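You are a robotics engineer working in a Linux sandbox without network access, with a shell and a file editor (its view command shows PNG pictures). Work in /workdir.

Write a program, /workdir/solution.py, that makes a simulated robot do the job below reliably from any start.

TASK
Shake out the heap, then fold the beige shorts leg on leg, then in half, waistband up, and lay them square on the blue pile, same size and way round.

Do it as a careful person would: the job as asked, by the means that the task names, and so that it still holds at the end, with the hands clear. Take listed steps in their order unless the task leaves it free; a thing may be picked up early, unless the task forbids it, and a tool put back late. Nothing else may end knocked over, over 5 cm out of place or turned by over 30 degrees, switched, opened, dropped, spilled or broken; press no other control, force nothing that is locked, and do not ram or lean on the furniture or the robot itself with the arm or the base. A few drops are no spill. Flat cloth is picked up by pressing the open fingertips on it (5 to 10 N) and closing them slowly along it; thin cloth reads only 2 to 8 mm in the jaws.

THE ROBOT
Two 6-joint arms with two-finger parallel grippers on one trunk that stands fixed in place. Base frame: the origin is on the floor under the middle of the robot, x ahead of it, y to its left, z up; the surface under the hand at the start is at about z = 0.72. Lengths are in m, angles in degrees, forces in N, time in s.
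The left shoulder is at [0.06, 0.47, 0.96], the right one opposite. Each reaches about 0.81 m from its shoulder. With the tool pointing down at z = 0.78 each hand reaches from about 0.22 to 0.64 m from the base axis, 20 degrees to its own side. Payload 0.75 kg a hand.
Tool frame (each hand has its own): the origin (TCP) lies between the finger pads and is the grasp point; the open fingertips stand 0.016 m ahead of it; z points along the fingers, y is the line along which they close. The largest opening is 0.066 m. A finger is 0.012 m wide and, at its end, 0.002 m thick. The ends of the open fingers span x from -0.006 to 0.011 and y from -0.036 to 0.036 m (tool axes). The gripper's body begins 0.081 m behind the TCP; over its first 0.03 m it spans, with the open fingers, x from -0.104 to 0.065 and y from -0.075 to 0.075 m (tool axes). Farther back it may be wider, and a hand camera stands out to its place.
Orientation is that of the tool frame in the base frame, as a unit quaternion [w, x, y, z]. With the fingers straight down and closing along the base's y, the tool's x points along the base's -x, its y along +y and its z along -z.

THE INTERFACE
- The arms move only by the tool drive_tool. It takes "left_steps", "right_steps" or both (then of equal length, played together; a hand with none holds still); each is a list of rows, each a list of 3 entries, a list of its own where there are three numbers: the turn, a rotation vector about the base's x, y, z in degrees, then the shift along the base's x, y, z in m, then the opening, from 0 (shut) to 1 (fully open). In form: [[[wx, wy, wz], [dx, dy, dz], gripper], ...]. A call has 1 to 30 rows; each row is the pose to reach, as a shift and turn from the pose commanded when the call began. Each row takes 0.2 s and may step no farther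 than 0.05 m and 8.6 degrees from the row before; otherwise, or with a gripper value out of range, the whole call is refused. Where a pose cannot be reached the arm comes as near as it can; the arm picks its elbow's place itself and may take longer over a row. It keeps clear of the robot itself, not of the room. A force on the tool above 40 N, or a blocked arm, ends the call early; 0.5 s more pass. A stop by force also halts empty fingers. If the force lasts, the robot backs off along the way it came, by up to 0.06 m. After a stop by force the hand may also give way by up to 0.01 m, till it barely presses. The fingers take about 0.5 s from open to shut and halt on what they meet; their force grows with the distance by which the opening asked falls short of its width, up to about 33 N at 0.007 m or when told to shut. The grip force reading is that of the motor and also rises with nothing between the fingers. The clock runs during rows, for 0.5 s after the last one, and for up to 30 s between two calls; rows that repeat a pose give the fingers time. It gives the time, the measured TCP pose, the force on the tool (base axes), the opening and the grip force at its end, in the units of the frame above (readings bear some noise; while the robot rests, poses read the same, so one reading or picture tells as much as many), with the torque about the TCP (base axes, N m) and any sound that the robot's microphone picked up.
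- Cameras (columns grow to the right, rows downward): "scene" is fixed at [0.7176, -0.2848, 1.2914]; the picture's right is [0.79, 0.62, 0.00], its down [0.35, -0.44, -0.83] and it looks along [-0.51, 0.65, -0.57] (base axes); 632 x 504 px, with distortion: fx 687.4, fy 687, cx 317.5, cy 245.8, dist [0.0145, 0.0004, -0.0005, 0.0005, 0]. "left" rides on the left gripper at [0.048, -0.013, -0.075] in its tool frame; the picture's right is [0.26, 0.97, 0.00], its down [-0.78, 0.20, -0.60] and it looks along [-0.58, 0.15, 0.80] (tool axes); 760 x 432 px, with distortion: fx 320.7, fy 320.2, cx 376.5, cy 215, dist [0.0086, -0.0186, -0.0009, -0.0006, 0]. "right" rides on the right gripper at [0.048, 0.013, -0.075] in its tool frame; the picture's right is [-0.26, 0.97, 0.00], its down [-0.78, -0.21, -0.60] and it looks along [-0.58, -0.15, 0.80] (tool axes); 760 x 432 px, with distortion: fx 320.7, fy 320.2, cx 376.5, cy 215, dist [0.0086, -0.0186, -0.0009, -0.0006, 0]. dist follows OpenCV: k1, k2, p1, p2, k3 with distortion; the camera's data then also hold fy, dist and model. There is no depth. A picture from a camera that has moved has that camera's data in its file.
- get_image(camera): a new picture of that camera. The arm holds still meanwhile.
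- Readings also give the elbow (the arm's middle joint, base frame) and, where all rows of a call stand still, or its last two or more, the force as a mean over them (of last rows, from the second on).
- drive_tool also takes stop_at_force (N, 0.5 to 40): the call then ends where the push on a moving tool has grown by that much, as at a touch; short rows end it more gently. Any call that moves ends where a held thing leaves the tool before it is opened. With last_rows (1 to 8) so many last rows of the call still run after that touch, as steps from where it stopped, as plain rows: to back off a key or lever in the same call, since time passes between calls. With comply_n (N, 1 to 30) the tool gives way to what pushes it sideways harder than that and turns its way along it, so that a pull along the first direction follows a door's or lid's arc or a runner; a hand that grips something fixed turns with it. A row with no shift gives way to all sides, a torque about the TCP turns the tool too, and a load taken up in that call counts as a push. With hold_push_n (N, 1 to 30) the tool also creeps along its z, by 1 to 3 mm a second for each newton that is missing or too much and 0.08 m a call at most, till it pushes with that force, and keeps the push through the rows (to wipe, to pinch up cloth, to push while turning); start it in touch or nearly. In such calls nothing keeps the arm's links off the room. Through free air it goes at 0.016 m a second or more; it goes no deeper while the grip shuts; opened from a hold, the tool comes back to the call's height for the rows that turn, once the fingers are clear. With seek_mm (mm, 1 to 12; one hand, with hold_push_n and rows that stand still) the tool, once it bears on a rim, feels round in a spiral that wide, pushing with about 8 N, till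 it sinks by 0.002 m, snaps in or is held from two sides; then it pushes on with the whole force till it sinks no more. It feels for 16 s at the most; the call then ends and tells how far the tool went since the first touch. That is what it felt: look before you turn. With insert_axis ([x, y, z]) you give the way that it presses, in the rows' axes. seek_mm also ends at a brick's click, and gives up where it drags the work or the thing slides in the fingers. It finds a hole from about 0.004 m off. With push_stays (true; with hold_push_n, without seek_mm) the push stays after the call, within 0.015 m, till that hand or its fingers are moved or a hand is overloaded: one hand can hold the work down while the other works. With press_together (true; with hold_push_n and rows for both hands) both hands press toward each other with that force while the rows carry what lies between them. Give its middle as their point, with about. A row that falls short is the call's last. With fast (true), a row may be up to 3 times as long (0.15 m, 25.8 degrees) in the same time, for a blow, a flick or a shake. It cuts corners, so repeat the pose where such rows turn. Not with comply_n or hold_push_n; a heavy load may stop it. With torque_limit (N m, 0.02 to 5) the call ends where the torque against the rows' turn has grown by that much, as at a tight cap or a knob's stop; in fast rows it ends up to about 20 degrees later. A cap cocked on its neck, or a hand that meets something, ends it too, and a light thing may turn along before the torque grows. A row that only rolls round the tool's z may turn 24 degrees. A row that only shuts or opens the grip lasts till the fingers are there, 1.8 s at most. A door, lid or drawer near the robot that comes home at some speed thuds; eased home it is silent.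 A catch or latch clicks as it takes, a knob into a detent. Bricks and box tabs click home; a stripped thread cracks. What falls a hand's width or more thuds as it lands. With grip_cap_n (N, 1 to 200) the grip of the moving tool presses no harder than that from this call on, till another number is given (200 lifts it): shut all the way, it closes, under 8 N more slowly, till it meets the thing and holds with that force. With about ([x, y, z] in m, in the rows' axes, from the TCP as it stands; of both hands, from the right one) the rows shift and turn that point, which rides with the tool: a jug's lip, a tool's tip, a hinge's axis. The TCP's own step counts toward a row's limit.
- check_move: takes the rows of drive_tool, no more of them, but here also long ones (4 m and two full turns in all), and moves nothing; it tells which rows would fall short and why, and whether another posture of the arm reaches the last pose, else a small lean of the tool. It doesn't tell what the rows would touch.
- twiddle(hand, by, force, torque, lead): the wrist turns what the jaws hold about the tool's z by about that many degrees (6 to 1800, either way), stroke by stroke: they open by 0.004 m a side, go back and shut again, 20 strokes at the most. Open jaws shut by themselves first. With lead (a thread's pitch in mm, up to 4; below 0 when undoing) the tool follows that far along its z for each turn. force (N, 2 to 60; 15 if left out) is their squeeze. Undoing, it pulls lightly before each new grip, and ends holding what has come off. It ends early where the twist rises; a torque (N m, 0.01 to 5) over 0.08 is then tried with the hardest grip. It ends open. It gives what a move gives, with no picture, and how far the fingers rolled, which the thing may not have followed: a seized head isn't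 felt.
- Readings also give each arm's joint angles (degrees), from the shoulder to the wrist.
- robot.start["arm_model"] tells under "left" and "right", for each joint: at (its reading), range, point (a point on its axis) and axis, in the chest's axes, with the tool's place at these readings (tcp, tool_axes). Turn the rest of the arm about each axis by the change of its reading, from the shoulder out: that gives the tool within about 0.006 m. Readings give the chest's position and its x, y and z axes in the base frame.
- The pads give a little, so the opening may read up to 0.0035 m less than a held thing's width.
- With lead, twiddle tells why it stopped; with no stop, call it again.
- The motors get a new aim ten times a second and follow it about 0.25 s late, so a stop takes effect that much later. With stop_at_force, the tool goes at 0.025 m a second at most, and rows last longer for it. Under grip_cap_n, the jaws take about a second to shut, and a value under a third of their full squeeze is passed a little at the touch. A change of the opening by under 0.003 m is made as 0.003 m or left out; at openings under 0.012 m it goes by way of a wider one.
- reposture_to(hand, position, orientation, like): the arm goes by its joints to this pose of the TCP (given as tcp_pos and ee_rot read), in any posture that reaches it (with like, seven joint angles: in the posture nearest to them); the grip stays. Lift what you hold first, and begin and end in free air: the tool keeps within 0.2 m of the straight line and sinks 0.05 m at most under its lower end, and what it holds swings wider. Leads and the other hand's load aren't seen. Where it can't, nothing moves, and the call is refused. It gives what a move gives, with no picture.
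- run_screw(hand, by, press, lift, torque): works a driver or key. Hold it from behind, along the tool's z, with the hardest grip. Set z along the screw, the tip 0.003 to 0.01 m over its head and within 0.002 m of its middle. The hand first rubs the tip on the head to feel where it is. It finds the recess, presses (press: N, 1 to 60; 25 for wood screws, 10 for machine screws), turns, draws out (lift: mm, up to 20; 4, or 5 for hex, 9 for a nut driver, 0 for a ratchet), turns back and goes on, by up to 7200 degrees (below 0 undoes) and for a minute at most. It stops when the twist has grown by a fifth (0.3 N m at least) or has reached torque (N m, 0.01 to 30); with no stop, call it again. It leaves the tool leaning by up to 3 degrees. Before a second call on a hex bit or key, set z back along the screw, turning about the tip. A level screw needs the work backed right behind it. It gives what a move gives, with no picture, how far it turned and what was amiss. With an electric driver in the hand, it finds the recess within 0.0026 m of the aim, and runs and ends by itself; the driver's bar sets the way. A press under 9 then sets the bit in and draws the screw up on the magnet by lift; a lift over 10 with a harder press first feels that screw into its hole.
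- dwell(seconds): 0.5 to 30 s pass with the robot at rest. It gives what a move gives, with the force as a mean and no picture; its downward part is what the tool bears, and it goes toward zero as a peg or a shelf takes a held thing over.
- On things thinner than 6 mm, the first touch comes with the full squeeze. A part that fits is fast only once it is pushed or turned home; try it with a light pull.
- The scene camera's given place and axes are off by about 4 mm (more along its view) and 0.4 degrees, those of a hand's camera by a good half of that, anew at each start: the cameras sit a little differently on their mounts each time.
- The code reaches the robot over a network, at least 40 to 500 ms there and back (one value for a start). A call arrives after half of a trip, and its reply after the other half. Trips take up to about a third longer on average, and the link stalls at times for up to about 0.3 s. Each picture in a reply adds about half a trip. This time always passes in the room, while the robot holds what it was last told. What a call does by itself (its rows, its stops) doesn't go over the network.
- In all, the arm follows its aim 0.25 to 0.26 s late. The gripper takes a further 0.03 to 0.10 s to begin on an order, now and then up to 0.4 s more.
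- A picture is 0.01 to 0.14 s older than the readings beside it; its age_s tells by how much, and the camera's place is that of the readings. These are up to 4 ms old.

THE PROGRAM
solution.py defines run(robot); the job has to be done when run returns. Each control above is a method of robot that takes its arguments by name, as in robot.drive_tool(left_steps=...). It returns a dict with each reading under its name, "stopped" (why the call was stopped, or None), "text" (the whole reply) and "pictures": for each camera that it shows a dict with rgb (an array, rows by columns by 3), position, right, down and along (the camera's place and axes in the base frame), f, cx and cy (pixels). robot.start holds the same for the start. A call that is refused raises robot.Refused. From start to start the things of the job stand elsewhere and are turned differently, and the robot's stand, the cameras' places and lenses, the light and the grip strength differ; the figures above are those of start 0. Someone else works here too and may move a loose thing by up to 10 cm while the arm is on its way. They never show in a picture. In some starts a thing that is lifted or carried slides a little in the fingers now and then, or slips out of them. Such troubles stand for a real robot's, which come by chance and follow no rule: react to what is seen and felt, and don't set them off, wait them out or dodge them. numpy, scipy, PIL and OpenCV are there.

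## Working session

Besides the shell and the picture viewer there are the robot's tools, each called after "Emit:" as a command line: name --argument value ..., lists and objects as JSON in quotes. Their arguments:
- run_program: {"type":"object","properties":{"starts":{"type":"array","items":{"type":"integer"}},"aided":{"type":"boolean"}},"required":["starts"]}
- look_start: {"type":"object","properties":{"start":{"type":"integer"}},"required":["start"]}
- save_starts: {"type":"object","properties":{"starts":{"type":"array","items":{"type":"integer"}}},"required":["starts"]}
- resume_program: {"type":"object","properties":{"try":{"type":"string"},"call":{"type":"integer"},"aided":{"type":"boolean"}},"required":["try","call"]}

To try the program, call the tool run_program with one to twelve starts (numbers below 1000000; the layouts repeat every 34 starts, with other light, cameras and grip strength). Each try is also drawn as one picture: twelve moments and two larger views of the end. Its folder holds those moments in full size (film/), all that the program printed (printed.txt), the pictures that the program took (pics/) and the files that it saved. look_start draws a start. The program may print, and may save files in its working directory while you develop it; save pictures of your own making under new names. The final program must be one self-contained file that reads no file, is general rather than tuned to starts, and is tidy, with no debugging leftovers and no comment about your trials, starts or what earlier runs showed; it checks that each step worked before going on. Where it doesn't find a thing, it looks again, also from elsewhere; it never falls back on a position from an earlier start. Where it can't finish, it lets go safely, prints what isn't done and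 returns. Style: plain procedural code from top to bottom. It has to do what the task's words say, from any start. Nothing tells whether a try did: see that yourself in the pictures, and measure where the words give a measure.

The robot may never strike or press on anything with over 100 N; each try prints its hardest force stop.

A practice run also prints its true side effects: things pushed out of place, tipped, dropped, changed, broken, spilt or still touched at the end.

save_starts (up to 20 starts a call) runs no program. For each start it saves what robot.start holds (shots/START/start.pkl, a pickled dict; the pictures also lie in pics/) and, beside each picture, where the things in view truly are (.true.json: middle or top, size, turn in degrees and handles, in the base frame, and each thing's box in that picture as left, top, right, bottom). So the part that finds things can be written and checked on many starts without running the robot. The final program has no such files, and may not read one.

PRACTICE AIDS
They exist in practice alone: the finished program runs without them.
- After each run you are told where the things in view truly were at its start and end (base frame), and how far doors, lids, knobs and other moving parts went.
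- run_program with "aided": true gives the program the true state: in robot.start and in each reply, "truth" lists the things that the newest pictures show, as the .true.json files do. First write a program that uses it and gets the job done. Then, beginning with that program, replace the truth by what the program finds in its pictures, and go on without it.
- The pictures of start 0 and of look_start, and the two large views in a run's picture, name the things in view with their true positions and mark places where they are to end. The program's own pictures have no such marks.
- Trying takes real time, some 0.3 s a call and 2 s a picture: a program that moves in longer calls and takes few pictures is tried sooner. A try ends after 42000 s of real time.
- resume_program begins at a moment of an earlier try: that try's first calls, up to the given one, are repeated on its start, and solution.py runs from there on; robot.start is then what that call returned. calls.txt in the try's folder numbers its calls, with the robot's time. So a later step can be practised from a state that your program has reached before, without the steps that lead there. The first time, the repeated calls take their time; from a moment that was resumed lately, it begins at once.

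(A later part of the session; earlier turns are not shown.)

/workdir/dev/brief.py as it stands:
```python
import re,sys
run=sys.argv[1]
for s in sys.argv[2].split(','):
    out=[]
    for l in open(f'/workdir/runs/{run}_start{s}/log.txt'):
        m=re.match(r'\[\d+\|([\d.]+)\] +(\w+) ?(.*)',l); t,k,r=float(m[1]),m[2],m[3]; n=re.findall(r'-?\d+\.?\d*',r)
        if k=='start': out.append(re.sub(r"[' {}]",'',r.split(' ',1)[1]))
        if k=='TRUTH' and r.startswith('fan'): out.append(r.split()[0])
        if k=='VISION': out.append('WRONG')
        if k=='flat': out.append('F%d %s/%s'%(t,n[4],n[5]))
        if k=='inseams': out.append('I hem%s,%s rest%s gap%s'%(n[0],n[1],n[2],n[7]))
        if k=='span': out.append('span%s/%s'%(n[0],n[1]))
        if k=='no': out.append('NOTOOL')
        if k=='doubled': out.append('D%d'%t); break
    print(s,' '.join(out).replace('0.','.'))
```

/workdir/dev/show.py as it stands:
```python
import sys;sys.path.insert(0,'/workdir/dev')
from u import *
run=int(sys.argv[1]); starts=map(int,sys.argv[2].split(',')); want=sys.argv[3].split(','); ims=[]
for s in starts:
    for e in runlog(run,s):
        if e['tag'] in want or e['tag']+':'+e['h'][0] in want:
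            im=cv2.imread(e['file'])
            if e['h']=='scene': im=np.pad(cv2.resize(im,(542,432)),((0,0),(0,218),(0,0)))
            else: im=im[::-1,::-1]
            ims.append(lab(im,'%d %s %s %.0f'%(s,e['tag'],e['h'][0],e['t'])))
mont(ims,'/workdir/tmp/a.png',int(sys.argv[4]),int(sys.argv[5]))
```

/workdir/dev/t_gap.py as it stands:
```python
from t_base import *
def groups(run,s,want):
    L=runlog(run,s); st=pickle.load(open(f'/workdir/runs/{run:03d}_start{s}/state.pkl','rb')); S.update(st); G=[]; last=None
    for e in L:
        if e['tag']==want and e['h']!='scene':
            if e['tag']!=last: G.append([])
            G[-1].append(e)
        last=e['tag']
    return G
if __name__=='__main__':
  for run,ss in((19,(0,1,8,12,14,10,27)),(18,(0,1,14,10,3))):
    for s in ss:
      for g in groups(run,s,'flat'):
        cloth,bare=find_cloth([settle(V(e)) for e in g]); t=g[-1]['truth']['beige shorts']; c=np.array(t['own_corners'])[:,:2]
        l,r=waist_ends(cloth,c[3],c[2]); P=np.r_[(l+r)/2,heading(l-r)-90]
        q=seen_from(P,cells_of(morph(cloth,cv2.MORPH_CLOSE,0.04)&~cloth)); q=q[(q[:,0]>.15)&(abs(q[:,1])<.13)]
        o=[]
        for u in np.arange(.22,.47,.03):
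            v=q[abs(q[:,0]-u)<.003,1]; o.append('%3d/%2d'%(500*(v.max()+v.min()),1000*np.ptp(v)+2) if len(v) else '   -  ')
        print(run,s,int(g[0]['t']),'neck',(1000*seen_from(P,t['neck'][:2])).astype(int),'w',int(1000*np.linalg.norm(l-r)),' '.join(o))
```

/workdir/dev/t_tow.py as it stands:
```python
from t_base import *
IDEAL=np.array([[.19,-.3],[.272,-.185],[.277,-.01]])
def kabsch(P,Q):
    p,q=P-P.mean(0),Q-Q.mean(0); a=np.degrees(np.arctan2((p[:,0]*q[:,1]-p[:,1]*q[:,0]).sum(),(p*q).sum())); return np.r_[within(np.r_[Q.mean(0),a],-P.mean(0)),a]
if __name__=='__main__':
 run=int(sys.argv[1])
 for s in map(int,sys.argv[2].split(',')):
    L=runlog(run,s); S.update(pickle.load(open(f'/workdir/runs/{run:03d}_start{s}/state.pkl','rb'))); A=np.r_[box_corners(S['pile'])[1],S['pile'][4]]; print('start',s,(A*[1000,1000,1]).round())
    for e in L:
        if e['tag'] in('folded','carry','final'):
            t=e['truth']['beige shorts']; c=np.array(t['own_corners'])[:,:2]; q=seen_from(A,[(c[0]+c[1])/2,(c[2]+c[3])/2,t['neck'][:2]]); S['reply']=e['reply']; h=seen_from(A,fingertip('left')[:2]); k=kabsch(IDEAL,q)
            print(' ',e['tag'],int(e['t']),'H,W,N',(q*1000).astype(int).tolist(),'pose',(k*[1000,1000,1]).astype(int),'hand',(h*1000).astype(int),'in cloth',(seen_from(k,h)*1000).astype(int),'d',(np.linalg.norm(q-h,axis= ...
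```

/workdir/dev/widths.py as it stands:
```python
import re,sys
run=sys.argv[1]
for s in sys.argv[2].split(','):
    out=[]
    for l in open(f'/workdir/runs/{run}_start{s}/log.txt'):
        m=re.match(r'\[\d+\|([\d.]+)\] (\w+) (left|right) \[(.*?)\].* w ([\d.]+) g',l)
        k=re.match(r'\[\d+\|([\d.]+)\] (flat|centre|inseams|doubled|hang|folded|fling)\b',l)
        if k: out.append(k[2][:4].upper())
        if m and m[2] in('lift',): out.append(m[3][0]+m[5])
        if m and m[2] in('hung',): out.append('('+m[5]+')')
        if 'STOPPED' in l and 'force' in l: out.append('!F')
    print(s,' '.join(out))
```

Emit:
run_program --starts '[108,123,131,104,107,119,34,35,37,115,38,50]' --aided true

```text
start 108: the program ran to its end; ended at 164 s after 94 calls; force stops 0; side effects: none; picture: runs/025_start108/film.png
truly, at the start (base frame, m): beige shorts middle [0.411, 0.189, 0.753], its own corners (two of the hem, then the upper outer ends) [[0.457, 0.179, 0.721], [0.448, 0.309, 0.721], [0.343, 0.307, 0.726], [0.318, 0.159, 0.722]], the middle of its top edge [0.391, 0.265, 0.721], 18% lying open; work basket middle [0.573, -0.131, 0.765], turned -9.0 degrees; folded blue shorts middle [0.401, 0.631, 0.752], turned -74.0 degrees; folded blue shorts middle [0.404, 0.638, 0.736], turned -76.0 degrees
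truly, at the end (base frame, m): beige shorts middle [0.41, 0.05, 0.731], its own corners (two of the hem, then the upper outer ends) [[0.365, 0.238, 0.753], [0.27, 0.26, 0.734], [0.399, -0.162, 0.721], [0.387, -0.168, 0.726]], the middle of its top edge [0.577, -0.183, 0.739], 46% lying open; folded blue shorts middle [0.401, 0.631, 0.752], turned -74.0 degrees; folded blue shorts middle [0.404, 0.638, 0.736], turned -76.0 degrees; pile board middle [0.403, 0.637, 0.724], turned -75.0 degrees
Not done: dev stop.

start 123: the program ran to its end; ended at 237 s after 113 calls; force stops 0; side effects: none; picture: runs/025_start123/film.png
truly, at the start (base frame, m): beige shorts middle [0.399, 0.181, 0.753], its own corners (two of the hem, then the upper outer ends) [[0.353, 0.191, 0.721], [0.362, 0.061, 0.721], [0.467, 0.063, 0.726], [0.492, 0.211, 0.722]], the middle of its top edge [0.419, 0.105, 0.721], 18% lying open; work basket middle [0.529, -0.188, 0.765], turned 8.0 degrees; folded blue shorts middle [0.408, 0.643, 0.752], turned -92.0 degrees
truly, at the end (base frame, m): beige shorts middle [0.447, 0.066, 0.751], its own corners (two of the hem, then the upper outer ends) [[0.378, 0.158, 0.731], [0.434, 0.133, 0.721], [0.516, 0.046, 0.721], [0.555, 0.005, 0.765]], the middle of its top edge [0.527, 0.186, 0.739], 18% lying open; folded blue shorts middle [0.408, 0.643, 0.752], turned -92.0 degrees; pile board middle [0.412, 0.649, 0.724], turned -94.0 degrees
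Not done: dev stop.

start 131: the program ran to its end; ended at 203 s after 113 calls; force stops 1, the hardest at 40 N; side effects: none; picture: runs/025_start131/film.png
truly, at the start (base frame, m): beige shorts middle [0.449, 0.181, 0.753], its own corners (two of the hem, then the upper outer ends) [[0.403, 0.191, 0.721], [0.412, 0.061, 0.721], [0.517, 0.063, 0.726], [0.542, 0.211, 0.722]], the middle of its top edge [0.469, 0.105, 0.721], 18% lying open; work basket middle [0.556, -0.197, 0.765], turned 5.0 degrees; folded blue shorts middle [0.457, 0.618, 0.752], turned -70.0 degrees; folded blue shorts middle [0.46, 0.626, 0.736], turned -73.0 degrees; pile board middle [0.459, 0.625, 0.724], turned -71.0 degrees
truly, at the end (base frame, m): beige shorts middle [0.425, 0.073, 0.75], its own corners (two of the hem, then the upper outer ends) [[0.478, 0.186, 0.738], [0.486, 0.058, 0.721], [0.528, 0.036, 0.721], [0.529, -0.024, 0.739]], the middle of its top edge [0.537, 0.155, 0.747], 17% lying open; pile board middle [0.459, 0.625, 0.724], turned -71.0 degrees
Not done: dev stop.

start 104: the program ran to its end; ended at 168 s after 98 calls; force stops 1, the hardest at 40 N; side effects: none; picture: runs/025_start104/film.png
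truly, at the start (base frame, m): beige shorts middle [0.461, -0.06, 0.753], its own corners (two of the hem, then the upper outer ends) [[0.507, -0.071, 0.721], [0.498, 0.059, 0.721], [0.393, 0.058, 0.726], [0.368, -0.091, 0.722]], the middle of its top edge [0.441, 0.015, 0.721], 18% lying open; work basket middle [0.628, -0.384, 0.765], turned -24.0 degrees
truly, at the end (base frame, m): beige shorts middle [0.45, -0.059, 0.727], its own corners (two of the hem, then the upper outer ends) [[0.368, 0.19, 0.722], [0.15, -0.026, 0.716], [0.537, -0.305, 0.736], [0.481, -0.237, 0.756]], the middle of its top edge [0.661, -0.211, 0.737], 62% lying open; folded blue shorts middle [0.447, 0.387, 0.752], turned -108.0 degrees; folded blue shorts middle [0.454, 0.391, 0.736], turned -111.0 degrees; pile board middle [0.453, 0.39, 0.724], turned -109.0 degrees
Not done: dev stop.

start 107: the program ran to its end; ended at 130 s after 74 calls; force stops 0; side effects: none; picture: runs/025_start107/film.png
truly, at the start (base frame, m): beige shorts middle [0.449, -0.019, 0.753], its own corners (two of the hem, then the upper outer ends) [[0.403, -0.009, 0.721], [0.412, -0.139, 0.721], [0.517, -0.137, 0.726], [0.542, 0.011, 0.722]], the middle of its top edge [0.469, -0.095, 0.721], 18% lying open; work basket middle [0.616, -0.398, 0.765], turned -3.0 degrees; folded blue shorts middle [0.441, 0.371, 0.752], turned -110.0 degrees; folded blue shorts middle [0.449, 0.375, 0.736], turned -112.0 degrees; pile board middle [0.447, 0.375, 0.724], turned -111.0 degrees
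truly, at the end (base frame, m): beige shorts middle [0.519, 0.068, 0.743], its own corners (two of the hem, then the upper outer ends) [[0.613, 0.138, 0.721], [0.493, 0.025, 0.721], [0.591, -0.035, 0.723], [0.32, 0.064, 0.726]], the middle of its top edge [0.494, 0.002, 0.763], 22% lying open; folded blue shorts middle [0.441, 0.371, 0.752], turned -110.0 degrees; folded blue shorts middle [0.449, 0.375, 0.736], turned -112.0 degrees; pile board middle [0.447, 0.375, 0.724], turned -111.0 degrees
Not done: dev stop.

start 119: the program ran to its end; ended at 222 s after 128 calls; force stops 0; side effects: none; picture: runs/025_start119/film.png
truly, at the start (base frame, m): beige shorts middle [0.461, -0.06, 0.753], its own corners (two of the hem, then the upper outer ends) [[0.507, -0.071, 0.721], [0.498, 0.059, 0.721], [0.393, 0.058, 0.726], [0.368, -0.091, 0.722]], the middle of its top edge [0.441, 0.015, 0.721], 18% lying open; folded blue shorts middle [0.387, 0.389, 0.752], turned -101.0 degrees; pile board middle [0.391, 0.394, 0.724], turned -102.0 degrees; folded blue shorts middle [0.393, 0.394, 0.736], turned -103.0 degrees
truly, at the end (base frame, m): beige shorts middle [0.371, 0.401, 0.771], its own corners (two of the hem, then the upper outer ends) [[0.41, 0.253, 0.761], [0.424, 0.238, 0.772], [0.543, 0.347, 0.776], [0.477, 0.314, 0.788]], the middle of its top edge [0.538, 0.481, 0.794], 31% lying open; folded blue shorts middle [0.386, 0.39, 0.752], turned -101.0 degrees; folded blue shorts middle [0.393, 0.395, 0.736], turned -103.0 degrees; pile board middle [0.391, 0.394, 0.724], turned -102.0 degrees
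Not done: the folded shorts are 2.7 cm off in size and lie 1.0 cm off the pile.

start 34: the program ran to its end; ended at 259 s after 141 calls; force stops 0; side effects: none; picture: runs/025_start34/film.png
truly, at the start (base frame, m): beige shorts middle [0.449, 0.131, 0.753], its own corners (two of the hem, then the upper outer ends) [[0.403, 0.141, 0.721], [0.412, 0.011, 0.721], [0.517, 0.013, 0.726], [0.542, 0.161, 0.722]], the middle of its top edge [0.469, 0.055, 0.721], 18% lying open; folded blue shorts middle [0.417, 0.54, 0.752], turned -75.0 degrees; folded blue shorts middle [0.42, 0.548, 0.736], turned -77.0 degrees; pile board middle [0.419, 0.547, 0.724], turned -76.0 degrees
truly, at the end (base frame, m): beige shorts middle [0.398, 0.539, 0.772], its own corners (two of the hem, then the upper outer ends) [[0.494, 0.411, 0.761], [0.519, 0.431, 0.764], [0.521, 0.519, 0.761], [0.548, 0.528, 0.789]], the middle of its top edge [0.515, 0.697, 0.789], 30% lying open; folded blue shorts middle [0.417, 0.541, 0.752], turned -75.0 degrees; folded blue shorts middle [0.421, 0.548, 0.736], turned -77.0 degrees; pile board middle [0.419, 0.547, 0.724], turned -76.0 degrees

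start 35: the program ran to its end; ended at 258 s after 128 calls; force stops 0; side effects: none; picture: runs/025_start35/film.png
truly, at the start (base frame, m): beige shorts middle [0.411, 0.089, 0.753], its own corners (two of the hem, then the upper outer ends) [[0.457, 0.079, 0.721], [0.448, 0.209, 0.721], [0.343, 0.207, 0.726], [0.318, 0.059, 0.722]], the middle of its top edge [0.391, 0.165, 0.721], 18% lying open; folded blue shorts middle [0.401, 0.532, 0.752], turned -90.0 degrees
truly, at the end (base frame, m): beige shorts middle [0.378, 0.539, 0.77], its own corners (two of the hem, then the upper outer ends) [[0.44, 0.385, 0.762], [0.474, 0.392, 0.772], [0.521, 0.484, 0.779], [0.511, 0.48, 0.791]], the middle of its top edge [0.534, 0.648, 0.78], 30% lying open; folded blue shorts middle [0.401, 0.533, 0.752], turned -90.0 degrees; folded blue shorts middle [0.407, 0.539, 0.736], turned -93.0 degrees; pile board middle [0.405, 0.537, 0.724], turned -92.0 degrees
Not done: the folded shorts are 3.7 cm off in size and lie 1.4 cm off the pile.

start 37: the program ran to its end; ended at 173 s after 85 calls; force stops 0; side effects: none; picture: runs/025_start37/film.png
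truly, at the start (base frame, m): beige shorts middle [0.449, -0.019, 0.753], its own corners (two of the hem, then the upper outer ends) [[0.403, -0.009, 0.721], [0.412, -0.138, 0.721], [0.517, -0.137, 0.726], [0.542, 0.011, 0.722]], the middle of its top edge [0.469, -0.095, 0.721], 18% lying open; folded blue shorts middle [0.457, 0.425, 0.752], turned -75.0 degrees; folded blue shorts middle [0.461, 0.433, 0.736], turned -77.0 degrees; pile board middle [0.46, 0.431, 0.724], turned -76.0 degrees
truly, at the end (base frame, m): beige shorts middle [0.536, 0.015, 0.741], its own corners (two of the hem, then the upper outer ends) [[0.616, 0.057, 0.733], [0.44, 0.08, 0.721], [0.545, -0.097, 0.742], [0.357, 0.009, 0.727]], the middle of its top edge [0.477, 0.041, 0.733], 25% lying open; pile board middle [0.46, 0.431, 0.724], turned -76.0 degrees
Not done: dev stop.

start 115: the program ran to its end; ended at 264 s after 159 calls; force stops 0; side effects: none; picture: runs/025_start115/film.png
truly, at the start (base frame, m): beige shorts middle [0.511, 0.089, 0.753], its own corners (two of the hem, then the upper outer ends) [[0.557, 0.079, 0.721], [0.548, 0.209, 0.721], [0.443, 0.207, 0.726], [0.418, 0.059, 0.722]], the middle of its top edge [0.491, 0.165, 0.721], 18% lying open
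truly, at the end (base frame, m): beige shorts middle [0.455, 0.546, 0.771], its own corners (two of the hem, then the upper outer ends) [[0.501, 0.392, 0.768], [0.54, 0.409, 0.774], [0.614, 0.515, 0.782], [0.587, 0.501, 0.79]], the middle of its top edge [0.603, 0.675, 0.786], 31% lying open; folded blue shorts middle [0.493, 0.538, 0.752], turned -89.0 degrees; folded blue shorts middle [0.498, 0.544, 0.736], turned -92.0 degrees; pile board middle [0.497, 0.543, 0.724], turned -91.0 degrees

start 38: the program ran to its end; ended at 315 s after 146 calls; force stops 0; side effects: none; picture: runs/025_start38/film.png
truly, at the start (base frame, m): beige shorts middle [0.449, 0.031, 0.753], its own corners (two of the hem, then the upper outer ends) [[0.403, 0.041, 0.721], [0.412, -0.088, 0.721], [0.517, -0.087, 0.726], [0.542, 0.061, 0.722]], the middle of its top edge [0.469, -0.045, 0.721], 18% lying open; folded blue shorts middle [0.394, 0.459, 0.752], turned -86.0 degrees; pile board middle [0.398, 0.464, 0.724], turned -87.0 degrees; folded blue shorts middle [0.399, 0.465, 0.736], turned -89.0 degrees
truly, at the end (base frame, m): beige shorts middle [0.372, 0.457, 0.77], its own corners (two of the hem, then the upper outer ends) [[0.451, 0.333, 0.774], [0.362, 0.275, 0.725], [0.561, 0.438, 0.768], [0.509, 0.43, 0.785]], the middle of its top edge [0.521, 0.613, 0.773], 32% lying open; folded blue shorts middle [0.394, 0.46, 0.752], turned -86.0 degrees; folded blue shorts middle [0.399, 0.466, 0.736], turned -89.0 degrees; pile board middle [0.398, 0.465, 0.724], turned -87.0 degrees
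Not done: the folded shorts are 3.2 cm off in size and lie 1.2 cm off the pile.

start 50: the program ran to its end; ended at 235 s after 143 calls; force stops 0; side effects: none; picture: runs/025_start50/film.png
truly, at the start (base frame, m): beige shorts middle [0.511, 0.089, 0.753], its own corners (two of the hem, then the upper outer ends) [[0.557, 0.079, 0.721], [0.548, 0.209, 0.721], [0.443, 0.207, 0.726], [0.418, 0.059, 0.722]], the middle of its top edge [0.491, 0.165, 0.721], 18% lying open; work basket middle [0.616, -0.272, 0.765], turned -1.0 degrees
truly, at the end (base frame, m): beige shorts middle [0.461, 0.567, 0.77], its own corners (two of the hem, then the upper outer ends) [[0.558, 0.421, 0.768], [0.576, 0.449, 0.765], [0.621, 0.559, 0.773], [0.604, 0.554, 0.797]], the middle of its top edge [0.572, 0.723, 0.783], 31% lying open; folded blue shorts middle [0.488, 0.568, 0.752], turned -77.0 degrees; folded blue shorts middle [0.492, 0.575, 0.736], turned -79.0 degrees; pile board middle [0.491, 0.574, 0.724], turned -78.0 degrees
Not done: the folded shorts are 3.1 cm off in size and lie 1.3 cm off the pile.
```

```bash
cd /workdir; A=108,123,131,104,107,119,34,35,37,115,38,50; python3 dev/brief.py 025 $A | cut -c1-300; python3 dev/widths.py 025 $A | cut -c1-250; cd dev; cat t_top.py; python3 t_top.py 25 $A flat 0.33,0.38 6 310
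```

```text
108  fan3 F88 .377/.97 F113 .386/.961 I hem.617,.084 rest.14 gap.004 span.426/.41 D160
123  fan3 F103 .357/.895 F133 .35/.948 I hem.599,.105 rest.14 gap.01 span.408/.395 D186
131  fan3 F89 .37/.881 F116 .381/.914 I hem.603,.075 rest.14 gap.014 span.414/.396 D162
104  fan3 fan16 F93 .334/.907 F118 .349/.925 I hem.609,.087 rest.14 gap.014 span.42/.404 D164
107  fan3 fan16 fan26 fan3 fan16 fan26 fan3 fan16 fan26
119  fan3 F92 .342/.924 F119 .35/.875 I hem.603,.037 rest.14 gap.006 span.414/.392 D167
34  fan3 F96 .368/.963 F124 .379/.976 I hem.612,.061 rest.14 gap.006 span.432/.418 D175
35  fan3 F103 .367/.956 F134 .365/.907 I hem.611,.044 rest.14 gap.006 span.432/.416 D190
37  fan3 fan16 fan26 fan3 fan16 fan26 fan3 fan16 fan26
115  fan3 fan16 fan26 F95 .37/.967 F120 .376/.971 I hem.611,.061 rest.14 gap.002 span.418/.405 D168
38  fan3 F112 .354/.952 F145 .376/.962 I hem.61,.044 rest.14 gap.006 span.428/.408 D207
50  fan3 F83 .376/.974 F109 .374/.972 I hem.598,.043 rest.14 gap.008 span.424/.407 D156
108 l2.9 r2.0 FLIN FLAT CENT l2.0 r3.1 FLIN FLAT CENT r6.6 INSE l4.0 (4.0) (3.1) DOUB
123 l4.8 r2.7 FLIN FLAT CENT l4.2 r4.2 FLIN FLAT CENT r3.0 INSE l5.7 (6.0) (3.0) DOUB l9.9 r4.8 (9.3) (4.8) FOLD
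131 l5.1 !F r3.3 FLIN FLAT CENT l2.4 r4.6 FLIN FLAT CENT r5.5 INSE l4.8 (4.8) (5.3) DOUB l6.4 r6.2 (5.9) (6.2) FOLD
104 l3.5 !F r1.8 FLIN FLAT CENT l5.5 r3.2 FLIN FLAT CENT r6.7 INSE l4.5 (4.3) (5.3) DOUB
107 l6.2
119 l2.7 r2.0 FLIN FLAT CENT l5.3 r3.6 FLIN FLAT CENT r6.6 INSE l7.7 (7.1) (5.3) DOUB l6.0 r7.7 (5.4) (7.0) FOLD
34 l3.0 r3.0 FLIN FLAT CENT l3.0 r3.3 FLIN FLAT CENT r6.7 INSE l4.1 (4.1) (3.0) DOUB l6.3 r8.1 (5.9) (7.4) FOLD l5.9
35 l2.7 r2.1 FLIN FLAT CENT l3.9 r5.7 FLIN FLAT CENT r7.2 INSE l4.8 (4.5) (5.1) DOUB l7.8 r6.3 (7.2) (6.3) FOLD
37 l0.0 l2.5
115 l3.5 r2.3 FLIN FLAT CENT l3.1 r3.5 FLIN FLAT CENT r7.0 INSE l4.7 (4.3) (5.1) DOUB l3.1 r5.5 l5.5 (5.5) (5.5) FOLD l4.7
38 l3.0 r2.9 FLIN FLAT CENT l6.1 r3.0 FLIN FLAT CENT r7.2 INSE l8.0 (8.0) (6.5) DOUB DOUB DOUB l7.4 r3.4 r8.6 (6.5) (8.2) FOLD
50 l2.8 r2.8 FLIN FLAT CENT l2.0 r3.6 FLIN FLAT CENT r5.2 INSE l4.4 (4.4) (5.2) DOUB l7.2 r7.2 (6.8) (7.2) FOLD l9.2
from t_base import *
run=int(sys.argv[1]); want=sys.argv[3].split(','); box=list(map(float,sys.argv[4].split(','))); ims=[]
for s in map(int,sys.argv[2].split(',')):
    L=runlog(run,s); S['fit']=pickle.load(open(f'/workdir/runs/{run:03d}_start{s}/state.pkl','rb'))['fit']; groups=[]; last=None
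    for e in L:
        if e['tag'] in want and e['h']!='scene':
            if e['tag']!=last: groups.append([])
            groups[-1].append(e)
        last=e['tag']
    for g in groups:
        W=[settle(V(e)) for e in g]; z=0.77 if g[0]['tag'] in('end','pile','check') else 0.726; im=rgbmap(W,z); t=g[-1]['truth'].get('beige shorts'); c=np.array(t['centre'][:2])
        if z>.75: c=np.array(g[-1]['truth']['pile board']['centre'][:2])
        for i,p in enumerate(t['own_corners']): cv2.circle(im,cp(p),4,[(255,255,0),(0,255,255),(255,0,0),(255,0,255)][i],1)
        ims.append(lab(cv2.resize(pic(np.pad(im,((0,200),(0,200),(0,0))),max(c[0]-box[0],.08),max(c[0]-box[0],.08)+2*box[0],c[1]-box[1],c[1]+box[1]),(int(box[1]*2000),int(box[0]*2000))),'%d %s %.0f'%(s,g[0]['tag'],g[0]['t'])))
mont(ims,'/workdir/tmp/a.png',int(sys.argv[5]),int(sys.argv[6]))
```

View /workdir/tmp/a.png

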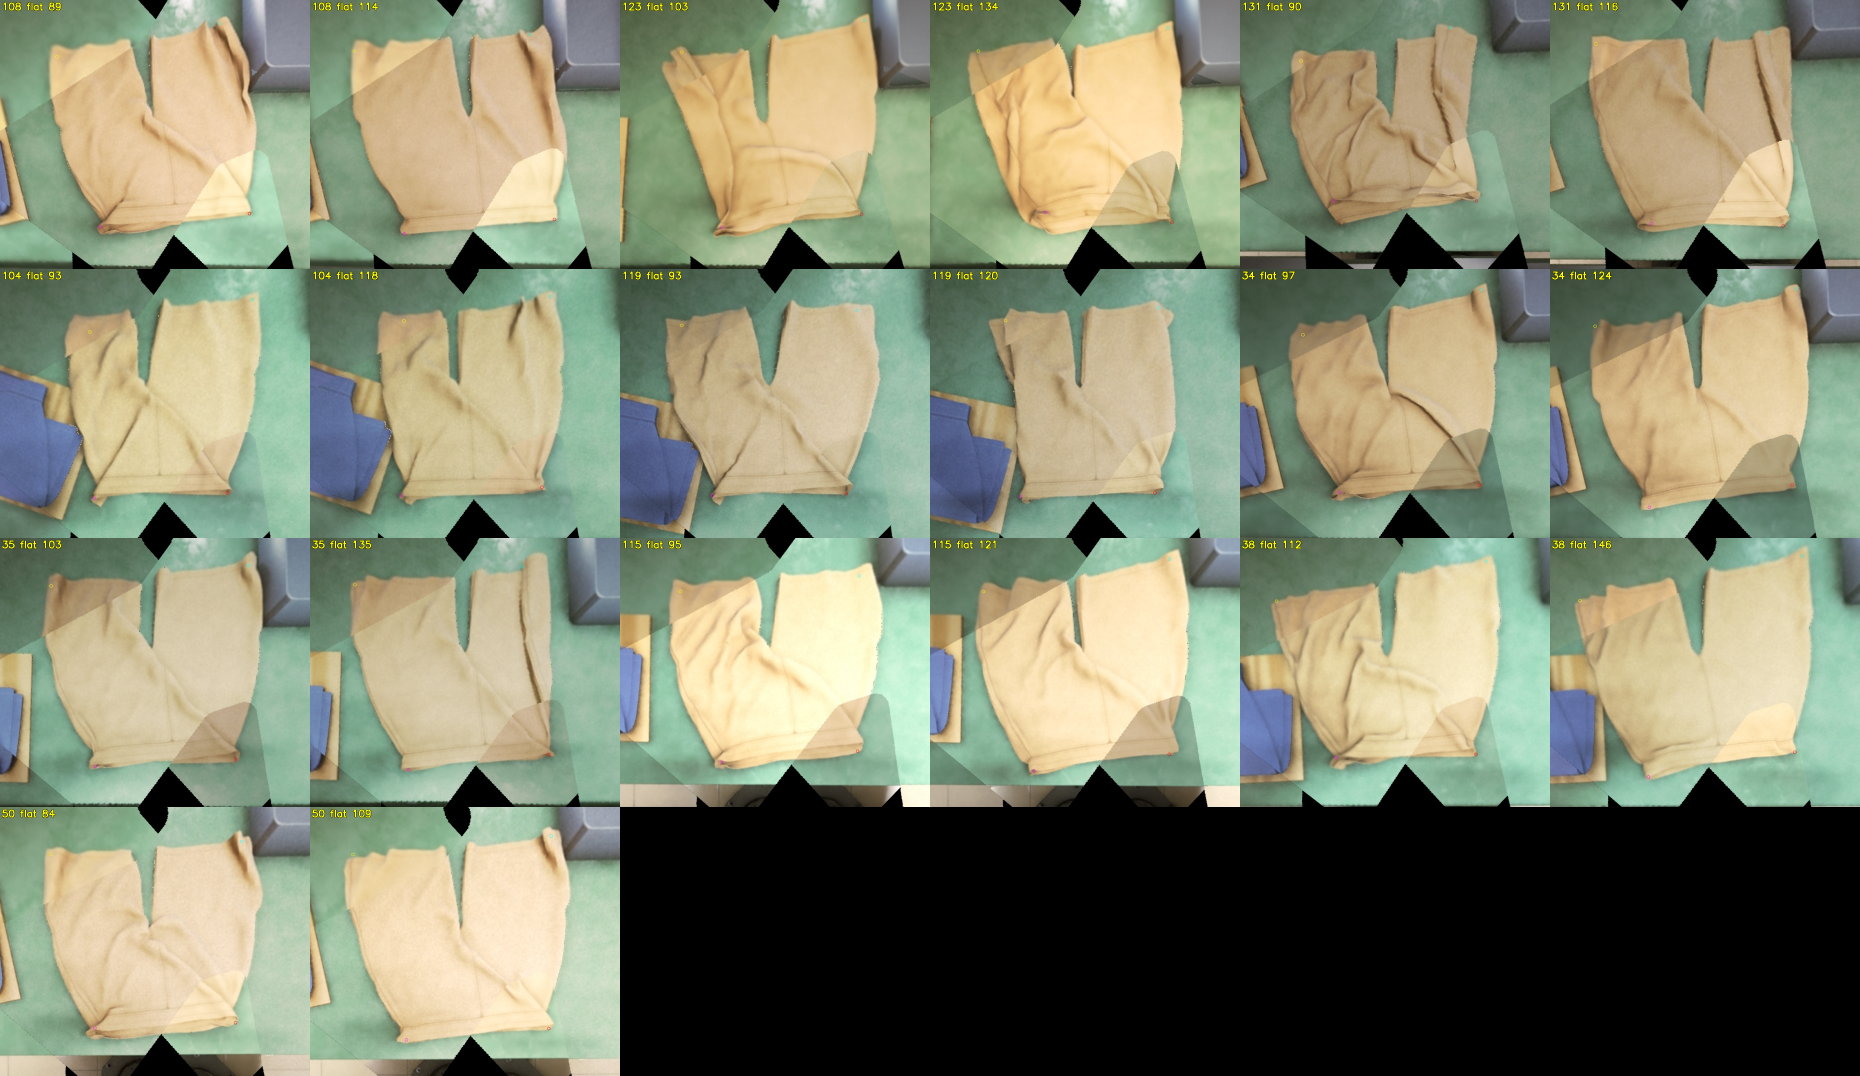

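```bash
cd /workdir/dev; A=108,123,131,104,119,34,35,115,38,50; python3 t_top.py 25 $A doubled 0.24,0.3 6 310; cp ../tmp/a.png ../tmp/b.png; python3 t_size.py 25 123,131,119,34,35,115,38,50 6 310; cat t_size.py; cd ..; for s in 108 104 123 131 38; do grep -hE "\] (along|doubled|folded|no tool|bites)" runs/025_start$s/log.txt | cut -c1-200 | sed 's/, /,/g'; done
```

```text
123 F [296. 393.] true [260. 172. 310. 247.] fill 0.96 0.88
131 F [282. 403.] true [282. 198. 269. 224.] fill 0.97 0.86
119 F [313. 295.] true [241. 200. 285. 268.] fill 0.95 0.92 | E out n,r,f,l [21,-7,-9,-12] true [-1,-16,3,-29]
34 F [292. 304.] true [250. 190. 276. 270.] fill 0.96 0.89 | E out n,r,f,l [9,-9,-13,-16] true [-4,-11,8,-40] | E out n,r,f,l [-9,-9,-13,-17] true [-6,-11,4,-37]
35 F [280. 295.] true [259. 213. 261. 255.] fill 0.93 0.96 | E out n,r,f,l [16,-5,-10,-13] true [9,-17,-6,-32]
115 F [301. 311.] true [281. 276. 190. 214.] fill 0.95 0.92 | E out n,r,f,l [-13,-10,-15,-11] true [16,-20,-25,-16] | E out n,r,f,l [-13,-8,-14,-11] true [-1,-7,-25,-23]
38 F [321. 340.] true [284. 300. 180. 240.] fill 0.94 0.89 | E out n,r,f,l [3,-7,-9,-11] true [-11,25,25,-14]
50 F [290. 291.] true [265. 188. 276. 250.] fill 0.96 0.93 | E out n,r,f,l [-10,-7,-11,-18] true [-1,-7,-8,-26] | E out n,r,f,l [-10,-7,-13,-18] true [6,-10,-22,-24]
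from t_tow import *
from t_gap import groups
run=int(sys.argv[1]); ims=[]
for s in map(int,sys.argv[2].split(',')):
    G=groups(run,s,'pile')
    if not G or not groups(run,s,'folded'): continue
    pile=find_pile([settle(V(e)) for e in G[-1]]); S['pile']=fit_box(pile); S['goal']=S['pile'][[0,1,4]]; S['shape']=seen_from(S['goal'],outline(pile)); A=seen_from(S['goal'],box_corners(S['pile'])[1]); out=[]
    for g in groups(run,s,'folded')+groups(run,s,'end'):
        W=[settle(V(e)) for e in g]; t=g[-1]['truth']['beige shorts']; c=np.array(t['own_corners'])[:,:2]; k=kabsch(IDEAL+A,np.array([(c[0]+c[1])/2,(c[2]+c[3])/2,t['neck'][:2]])); tg=g[0]['tag']
        if tg=='end':
            guess=S['goal']; p=find_shape(W,guess,guess[:2],.3); m=blobs(morph((cloth_evidence(W,.772)>0)&box_mask(S['pile'],.05),cv2.MORPH_OPEN,.004))[0]; q=seen_from(S['goal'],outline(m)); b=g[-1]['truth'].get('folded blue shorts'); B=np.r_[b['centre'][:2],b['yaw']+90]; Q=seen_from(B,np.array(t['corners'])[:,:2])
            out.append('E out n,r,f,l %s true %s'%((np.r_[-q.min(0),q.max(0)]*1000-[139,155]*2).round().astype(int).tolist(),(np.r_[-Q.min(0),Q.max(0)]*1000-[139,158]*2).round().astype(int).tolist()))
        else:
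            h=fingertip('left')[:2]; a=k[2]-10; guess=np.r_[within(np.r_[h,a],-A-[.033,-.02]),a]; p=find_shape(W,guess,h,1); m=find_cloth(W)[0]; ln=outline(m); ln=ln[np.linalg.norm(ln-h,axis=1)>.13]; C=np.array(t['corners'])[:,:2]
            out.append('F %s true %s fill %.2f %.2f'%((np.ptp(seen_from(p,ln),axis=0)*1000).round(),(np.linalg.norm(C-np.roll(C,1,0),axis=1)*1000).round(),m[polygon_mask(within(p,S['shape']))].mean(),polygon_mask(within(p,S['shape']))[m].mean()))
        im=rgbmap(W,.772 if tg=='end' else .732); poly(im,within(p,S['shape']),(255,0,0)); poly(im,outline(m),(255,255,0)); poly(im,np.array(t['corners'])[:,:2],(0,255,255)); im=np.pad(im,((0,200),(0,200),(0,0))); ims.append(lab(cv2.resize(pic(im,p[0]-.24,p[0]+.24,p[1]-.24,p[1]+.24),(480,480)),str(s)))
    print(s,' | '.join(out).replace(', ',','))
mont(ims,'/workdir/tmp/a.png',int(sys.argv[3]),int(sys.argv[4]))
[2743|160.4] along [0.011,-0.001,0.0]
[2743|160.4] doubled [0.529,0.091,102.353] [[-0.008,0.0],[0.016,0.246]] true [[0.178,0.129],[0.22,0.217],[-0.22,0.181],[-0.223,0.194],[-0.278,0.012]]
[2913|164.4] along [-0.037,-0.007,0.0]
[2913|164.4] doubled [0.56,0.027,111.679] [[-0.008,-0.0],[0.016,0.334]] true [[0.222,0.118],[0.102,0.4],[-0.3,0.144],[-0.216,0.171],[-0.258,-0.006]]
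[2950|186.8] along [-0.003,0.002,0.0]
[2950|186.8] doubled [0.554,0.085,100.166] [[-0.008,-0.004],[0.016,0.27]] true [[0.214,0.216],[0.192,0.275],[-0.27,0.171],[-0.199,0.144],[-0.222,0.011]]
[2950|186.8] bites [([0.532,0.073],(-6,16)),([0.319,0.059],(10,28))]
[3262|204.3] bites [([0.532,0.073],(-6,16)),([0.333,0.062],(30,36))]
[3726|222.7] folded [0.466,0.234,-36.0] grip [-0.101,0.101] size [0.295,0.391]
[2891|162.1] along [0.012,0.015,0.0]
[2891|162.1] doubled [0.587,0.104,105.868] [[-0.008,-0.006],[0.016,0.274]] true [[0.214,0.253],[0.224,0.25],[-0.255,0.2],[-0.252,0.197],[-0.265,0.036]]
[2891|162.1] bites [([0.568,0.091],(0,20)),([0.351,0.054],(16,32))]
[3119|176.1] bites [([0.568,0.091],(0,20)),([0.365,0.058],(16,36))]
[3443|190.2] folded [0.485,0.224,-44.0] grip [-0.109,0.119] size [0.282,0.402]
[3278|207.2] along [-0.012,0.002,0.0]
[3278|207.2] doubled [0.562,0.073,108.59] [[-0.008,-0.0],[0.016,0.294]] true [[0.231,0.217],[0.102,0.305],[-0.28,0.182],[-0.24,0.184],[-0.264,-0.001]]
[3278|207.2] bites [([0.538,0.056],(3,24)),([0.311,0.005],(29,28))]
[3300|216.1] along [-0.01,-0.02,0.0]
[3300|216.1] doubled [0.566,0.072,108.96] [[-0.008,-0.0],[0.016,0.28]] true [[0.235,0.218],[0.107,0.307],[-0.276,0.187],[-0.236,0.189],[-0.262,0.004]]
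[3300|216.1] bites [([0.542,0.055],(3,24)),([0.328,0.007],(29,32))]
[3319|225.1] along [-0.009,0.0,0.0]
[3319|225.1] doubled [0.564,0.074,108.678] [[-0.008,-0.0],[0.016,0.294]] true [[0.232,0.219],[0.103,0.306],[-0.279,0.184],[-0.239,0.187],[-0.264,0.002]]
[3319|225.1] bites [([0.54,0.057],(3,24)),([0.313,0.005],(19,28))]
[3541|244.5] bites [([0.54,0.057],(3,24)),([0.326,0.01],(29,32))]
[3918|259.2] bites [([0.536,0.055],(3,24)),([0.339,0.014],(99,44))]
[4301|276.8] folded [0.471,0.113,-27.0] grip [-0.106,0.104] size [0.321,0.342]
```

View /workdir/tmp/b.png

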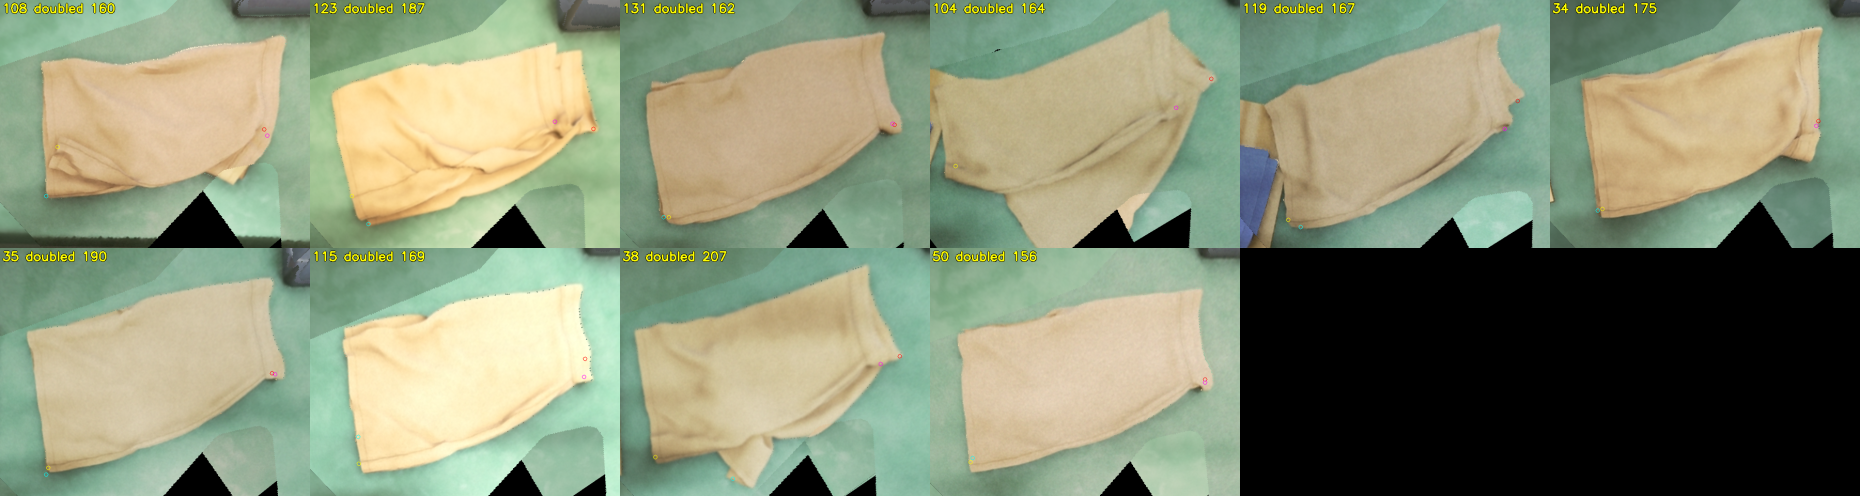

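View /workdir/tmp/a.png

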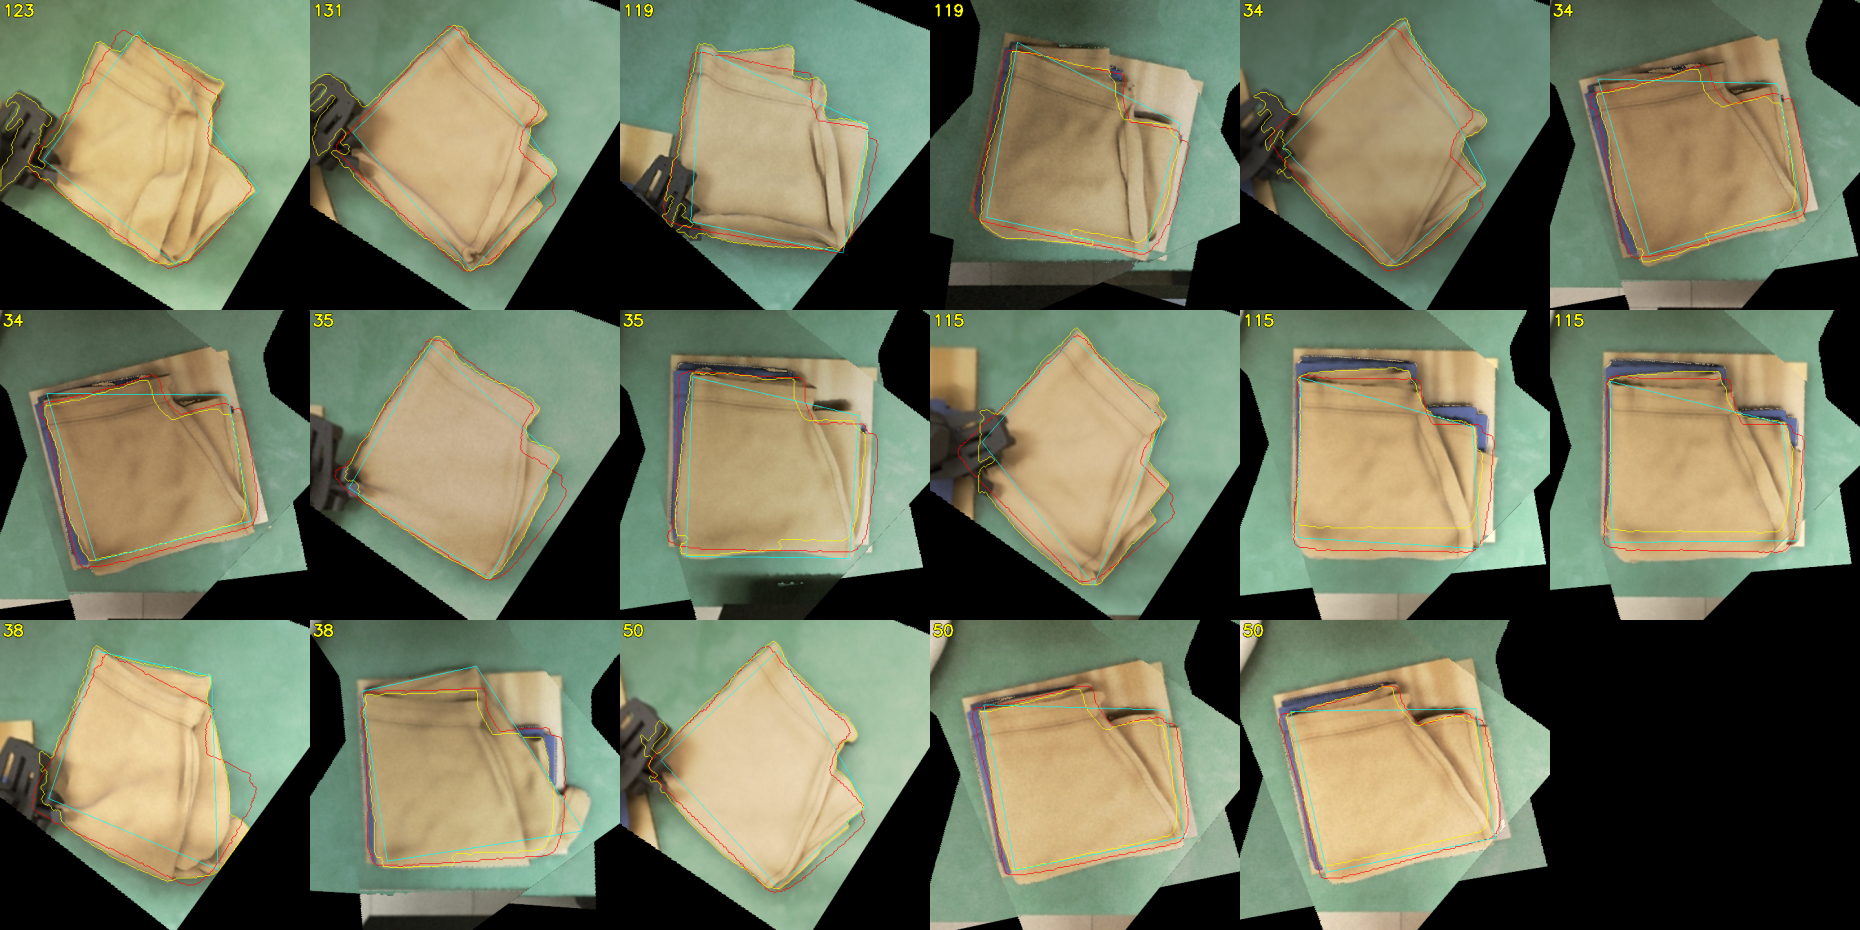

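```bash
cd /workdir/dev; cat t_hem.py | head -12; python3 t_hem.py 25:108,25:104,25:38,25:123,25:119,25:34,25:131,25:35,25:115,25:50 5; cp ../tmp/a.png ../tmp/b.png; cd ..; python3 dev/show.py 25 108,104,38,123,119,34,131,35,115,50 line 5 370
```

```text
from t_base import *
from t_gap import groups
import re
ims=[]
for rs in sys.argv[1].split(','):
    run,s=map(int,rs.split(':')); txt=re.findall(r'\] inseams (.*)',open(f'/workdir/runs/{run:03d}_start{s}/log.txt').read()); G=[g for k in range(4) for g in groups(run,s,'gap%d'%k)]
    for g,l in list(zip(G,txt))[::max(1,len(G)-1)]:
        n=np.array(list(map(float,re.findall(r'-?\d+\.?\d*',l)))); im=rgbmap([settle(V(e)) for e in g],.726)
        for p in n[3:7].reshape(2,2): cv2.circle(im,cp(p),2,(255,0,0),-1)
        cv2.circle(im,cp(n[:2]),2,(0,0,255),-1); im=np.pad(im,((0,200),(0,200),(0,0))); ims.append(lab(cv2.resize(pic(im,n[0]-.25,n[0]+.05,n[1]-.15,n[1]+.15),(300,300)),rs+g[0]['tag']))
mont(ims,'/workdir/tmp/a.png',int(sys.argv[2]),300)
```

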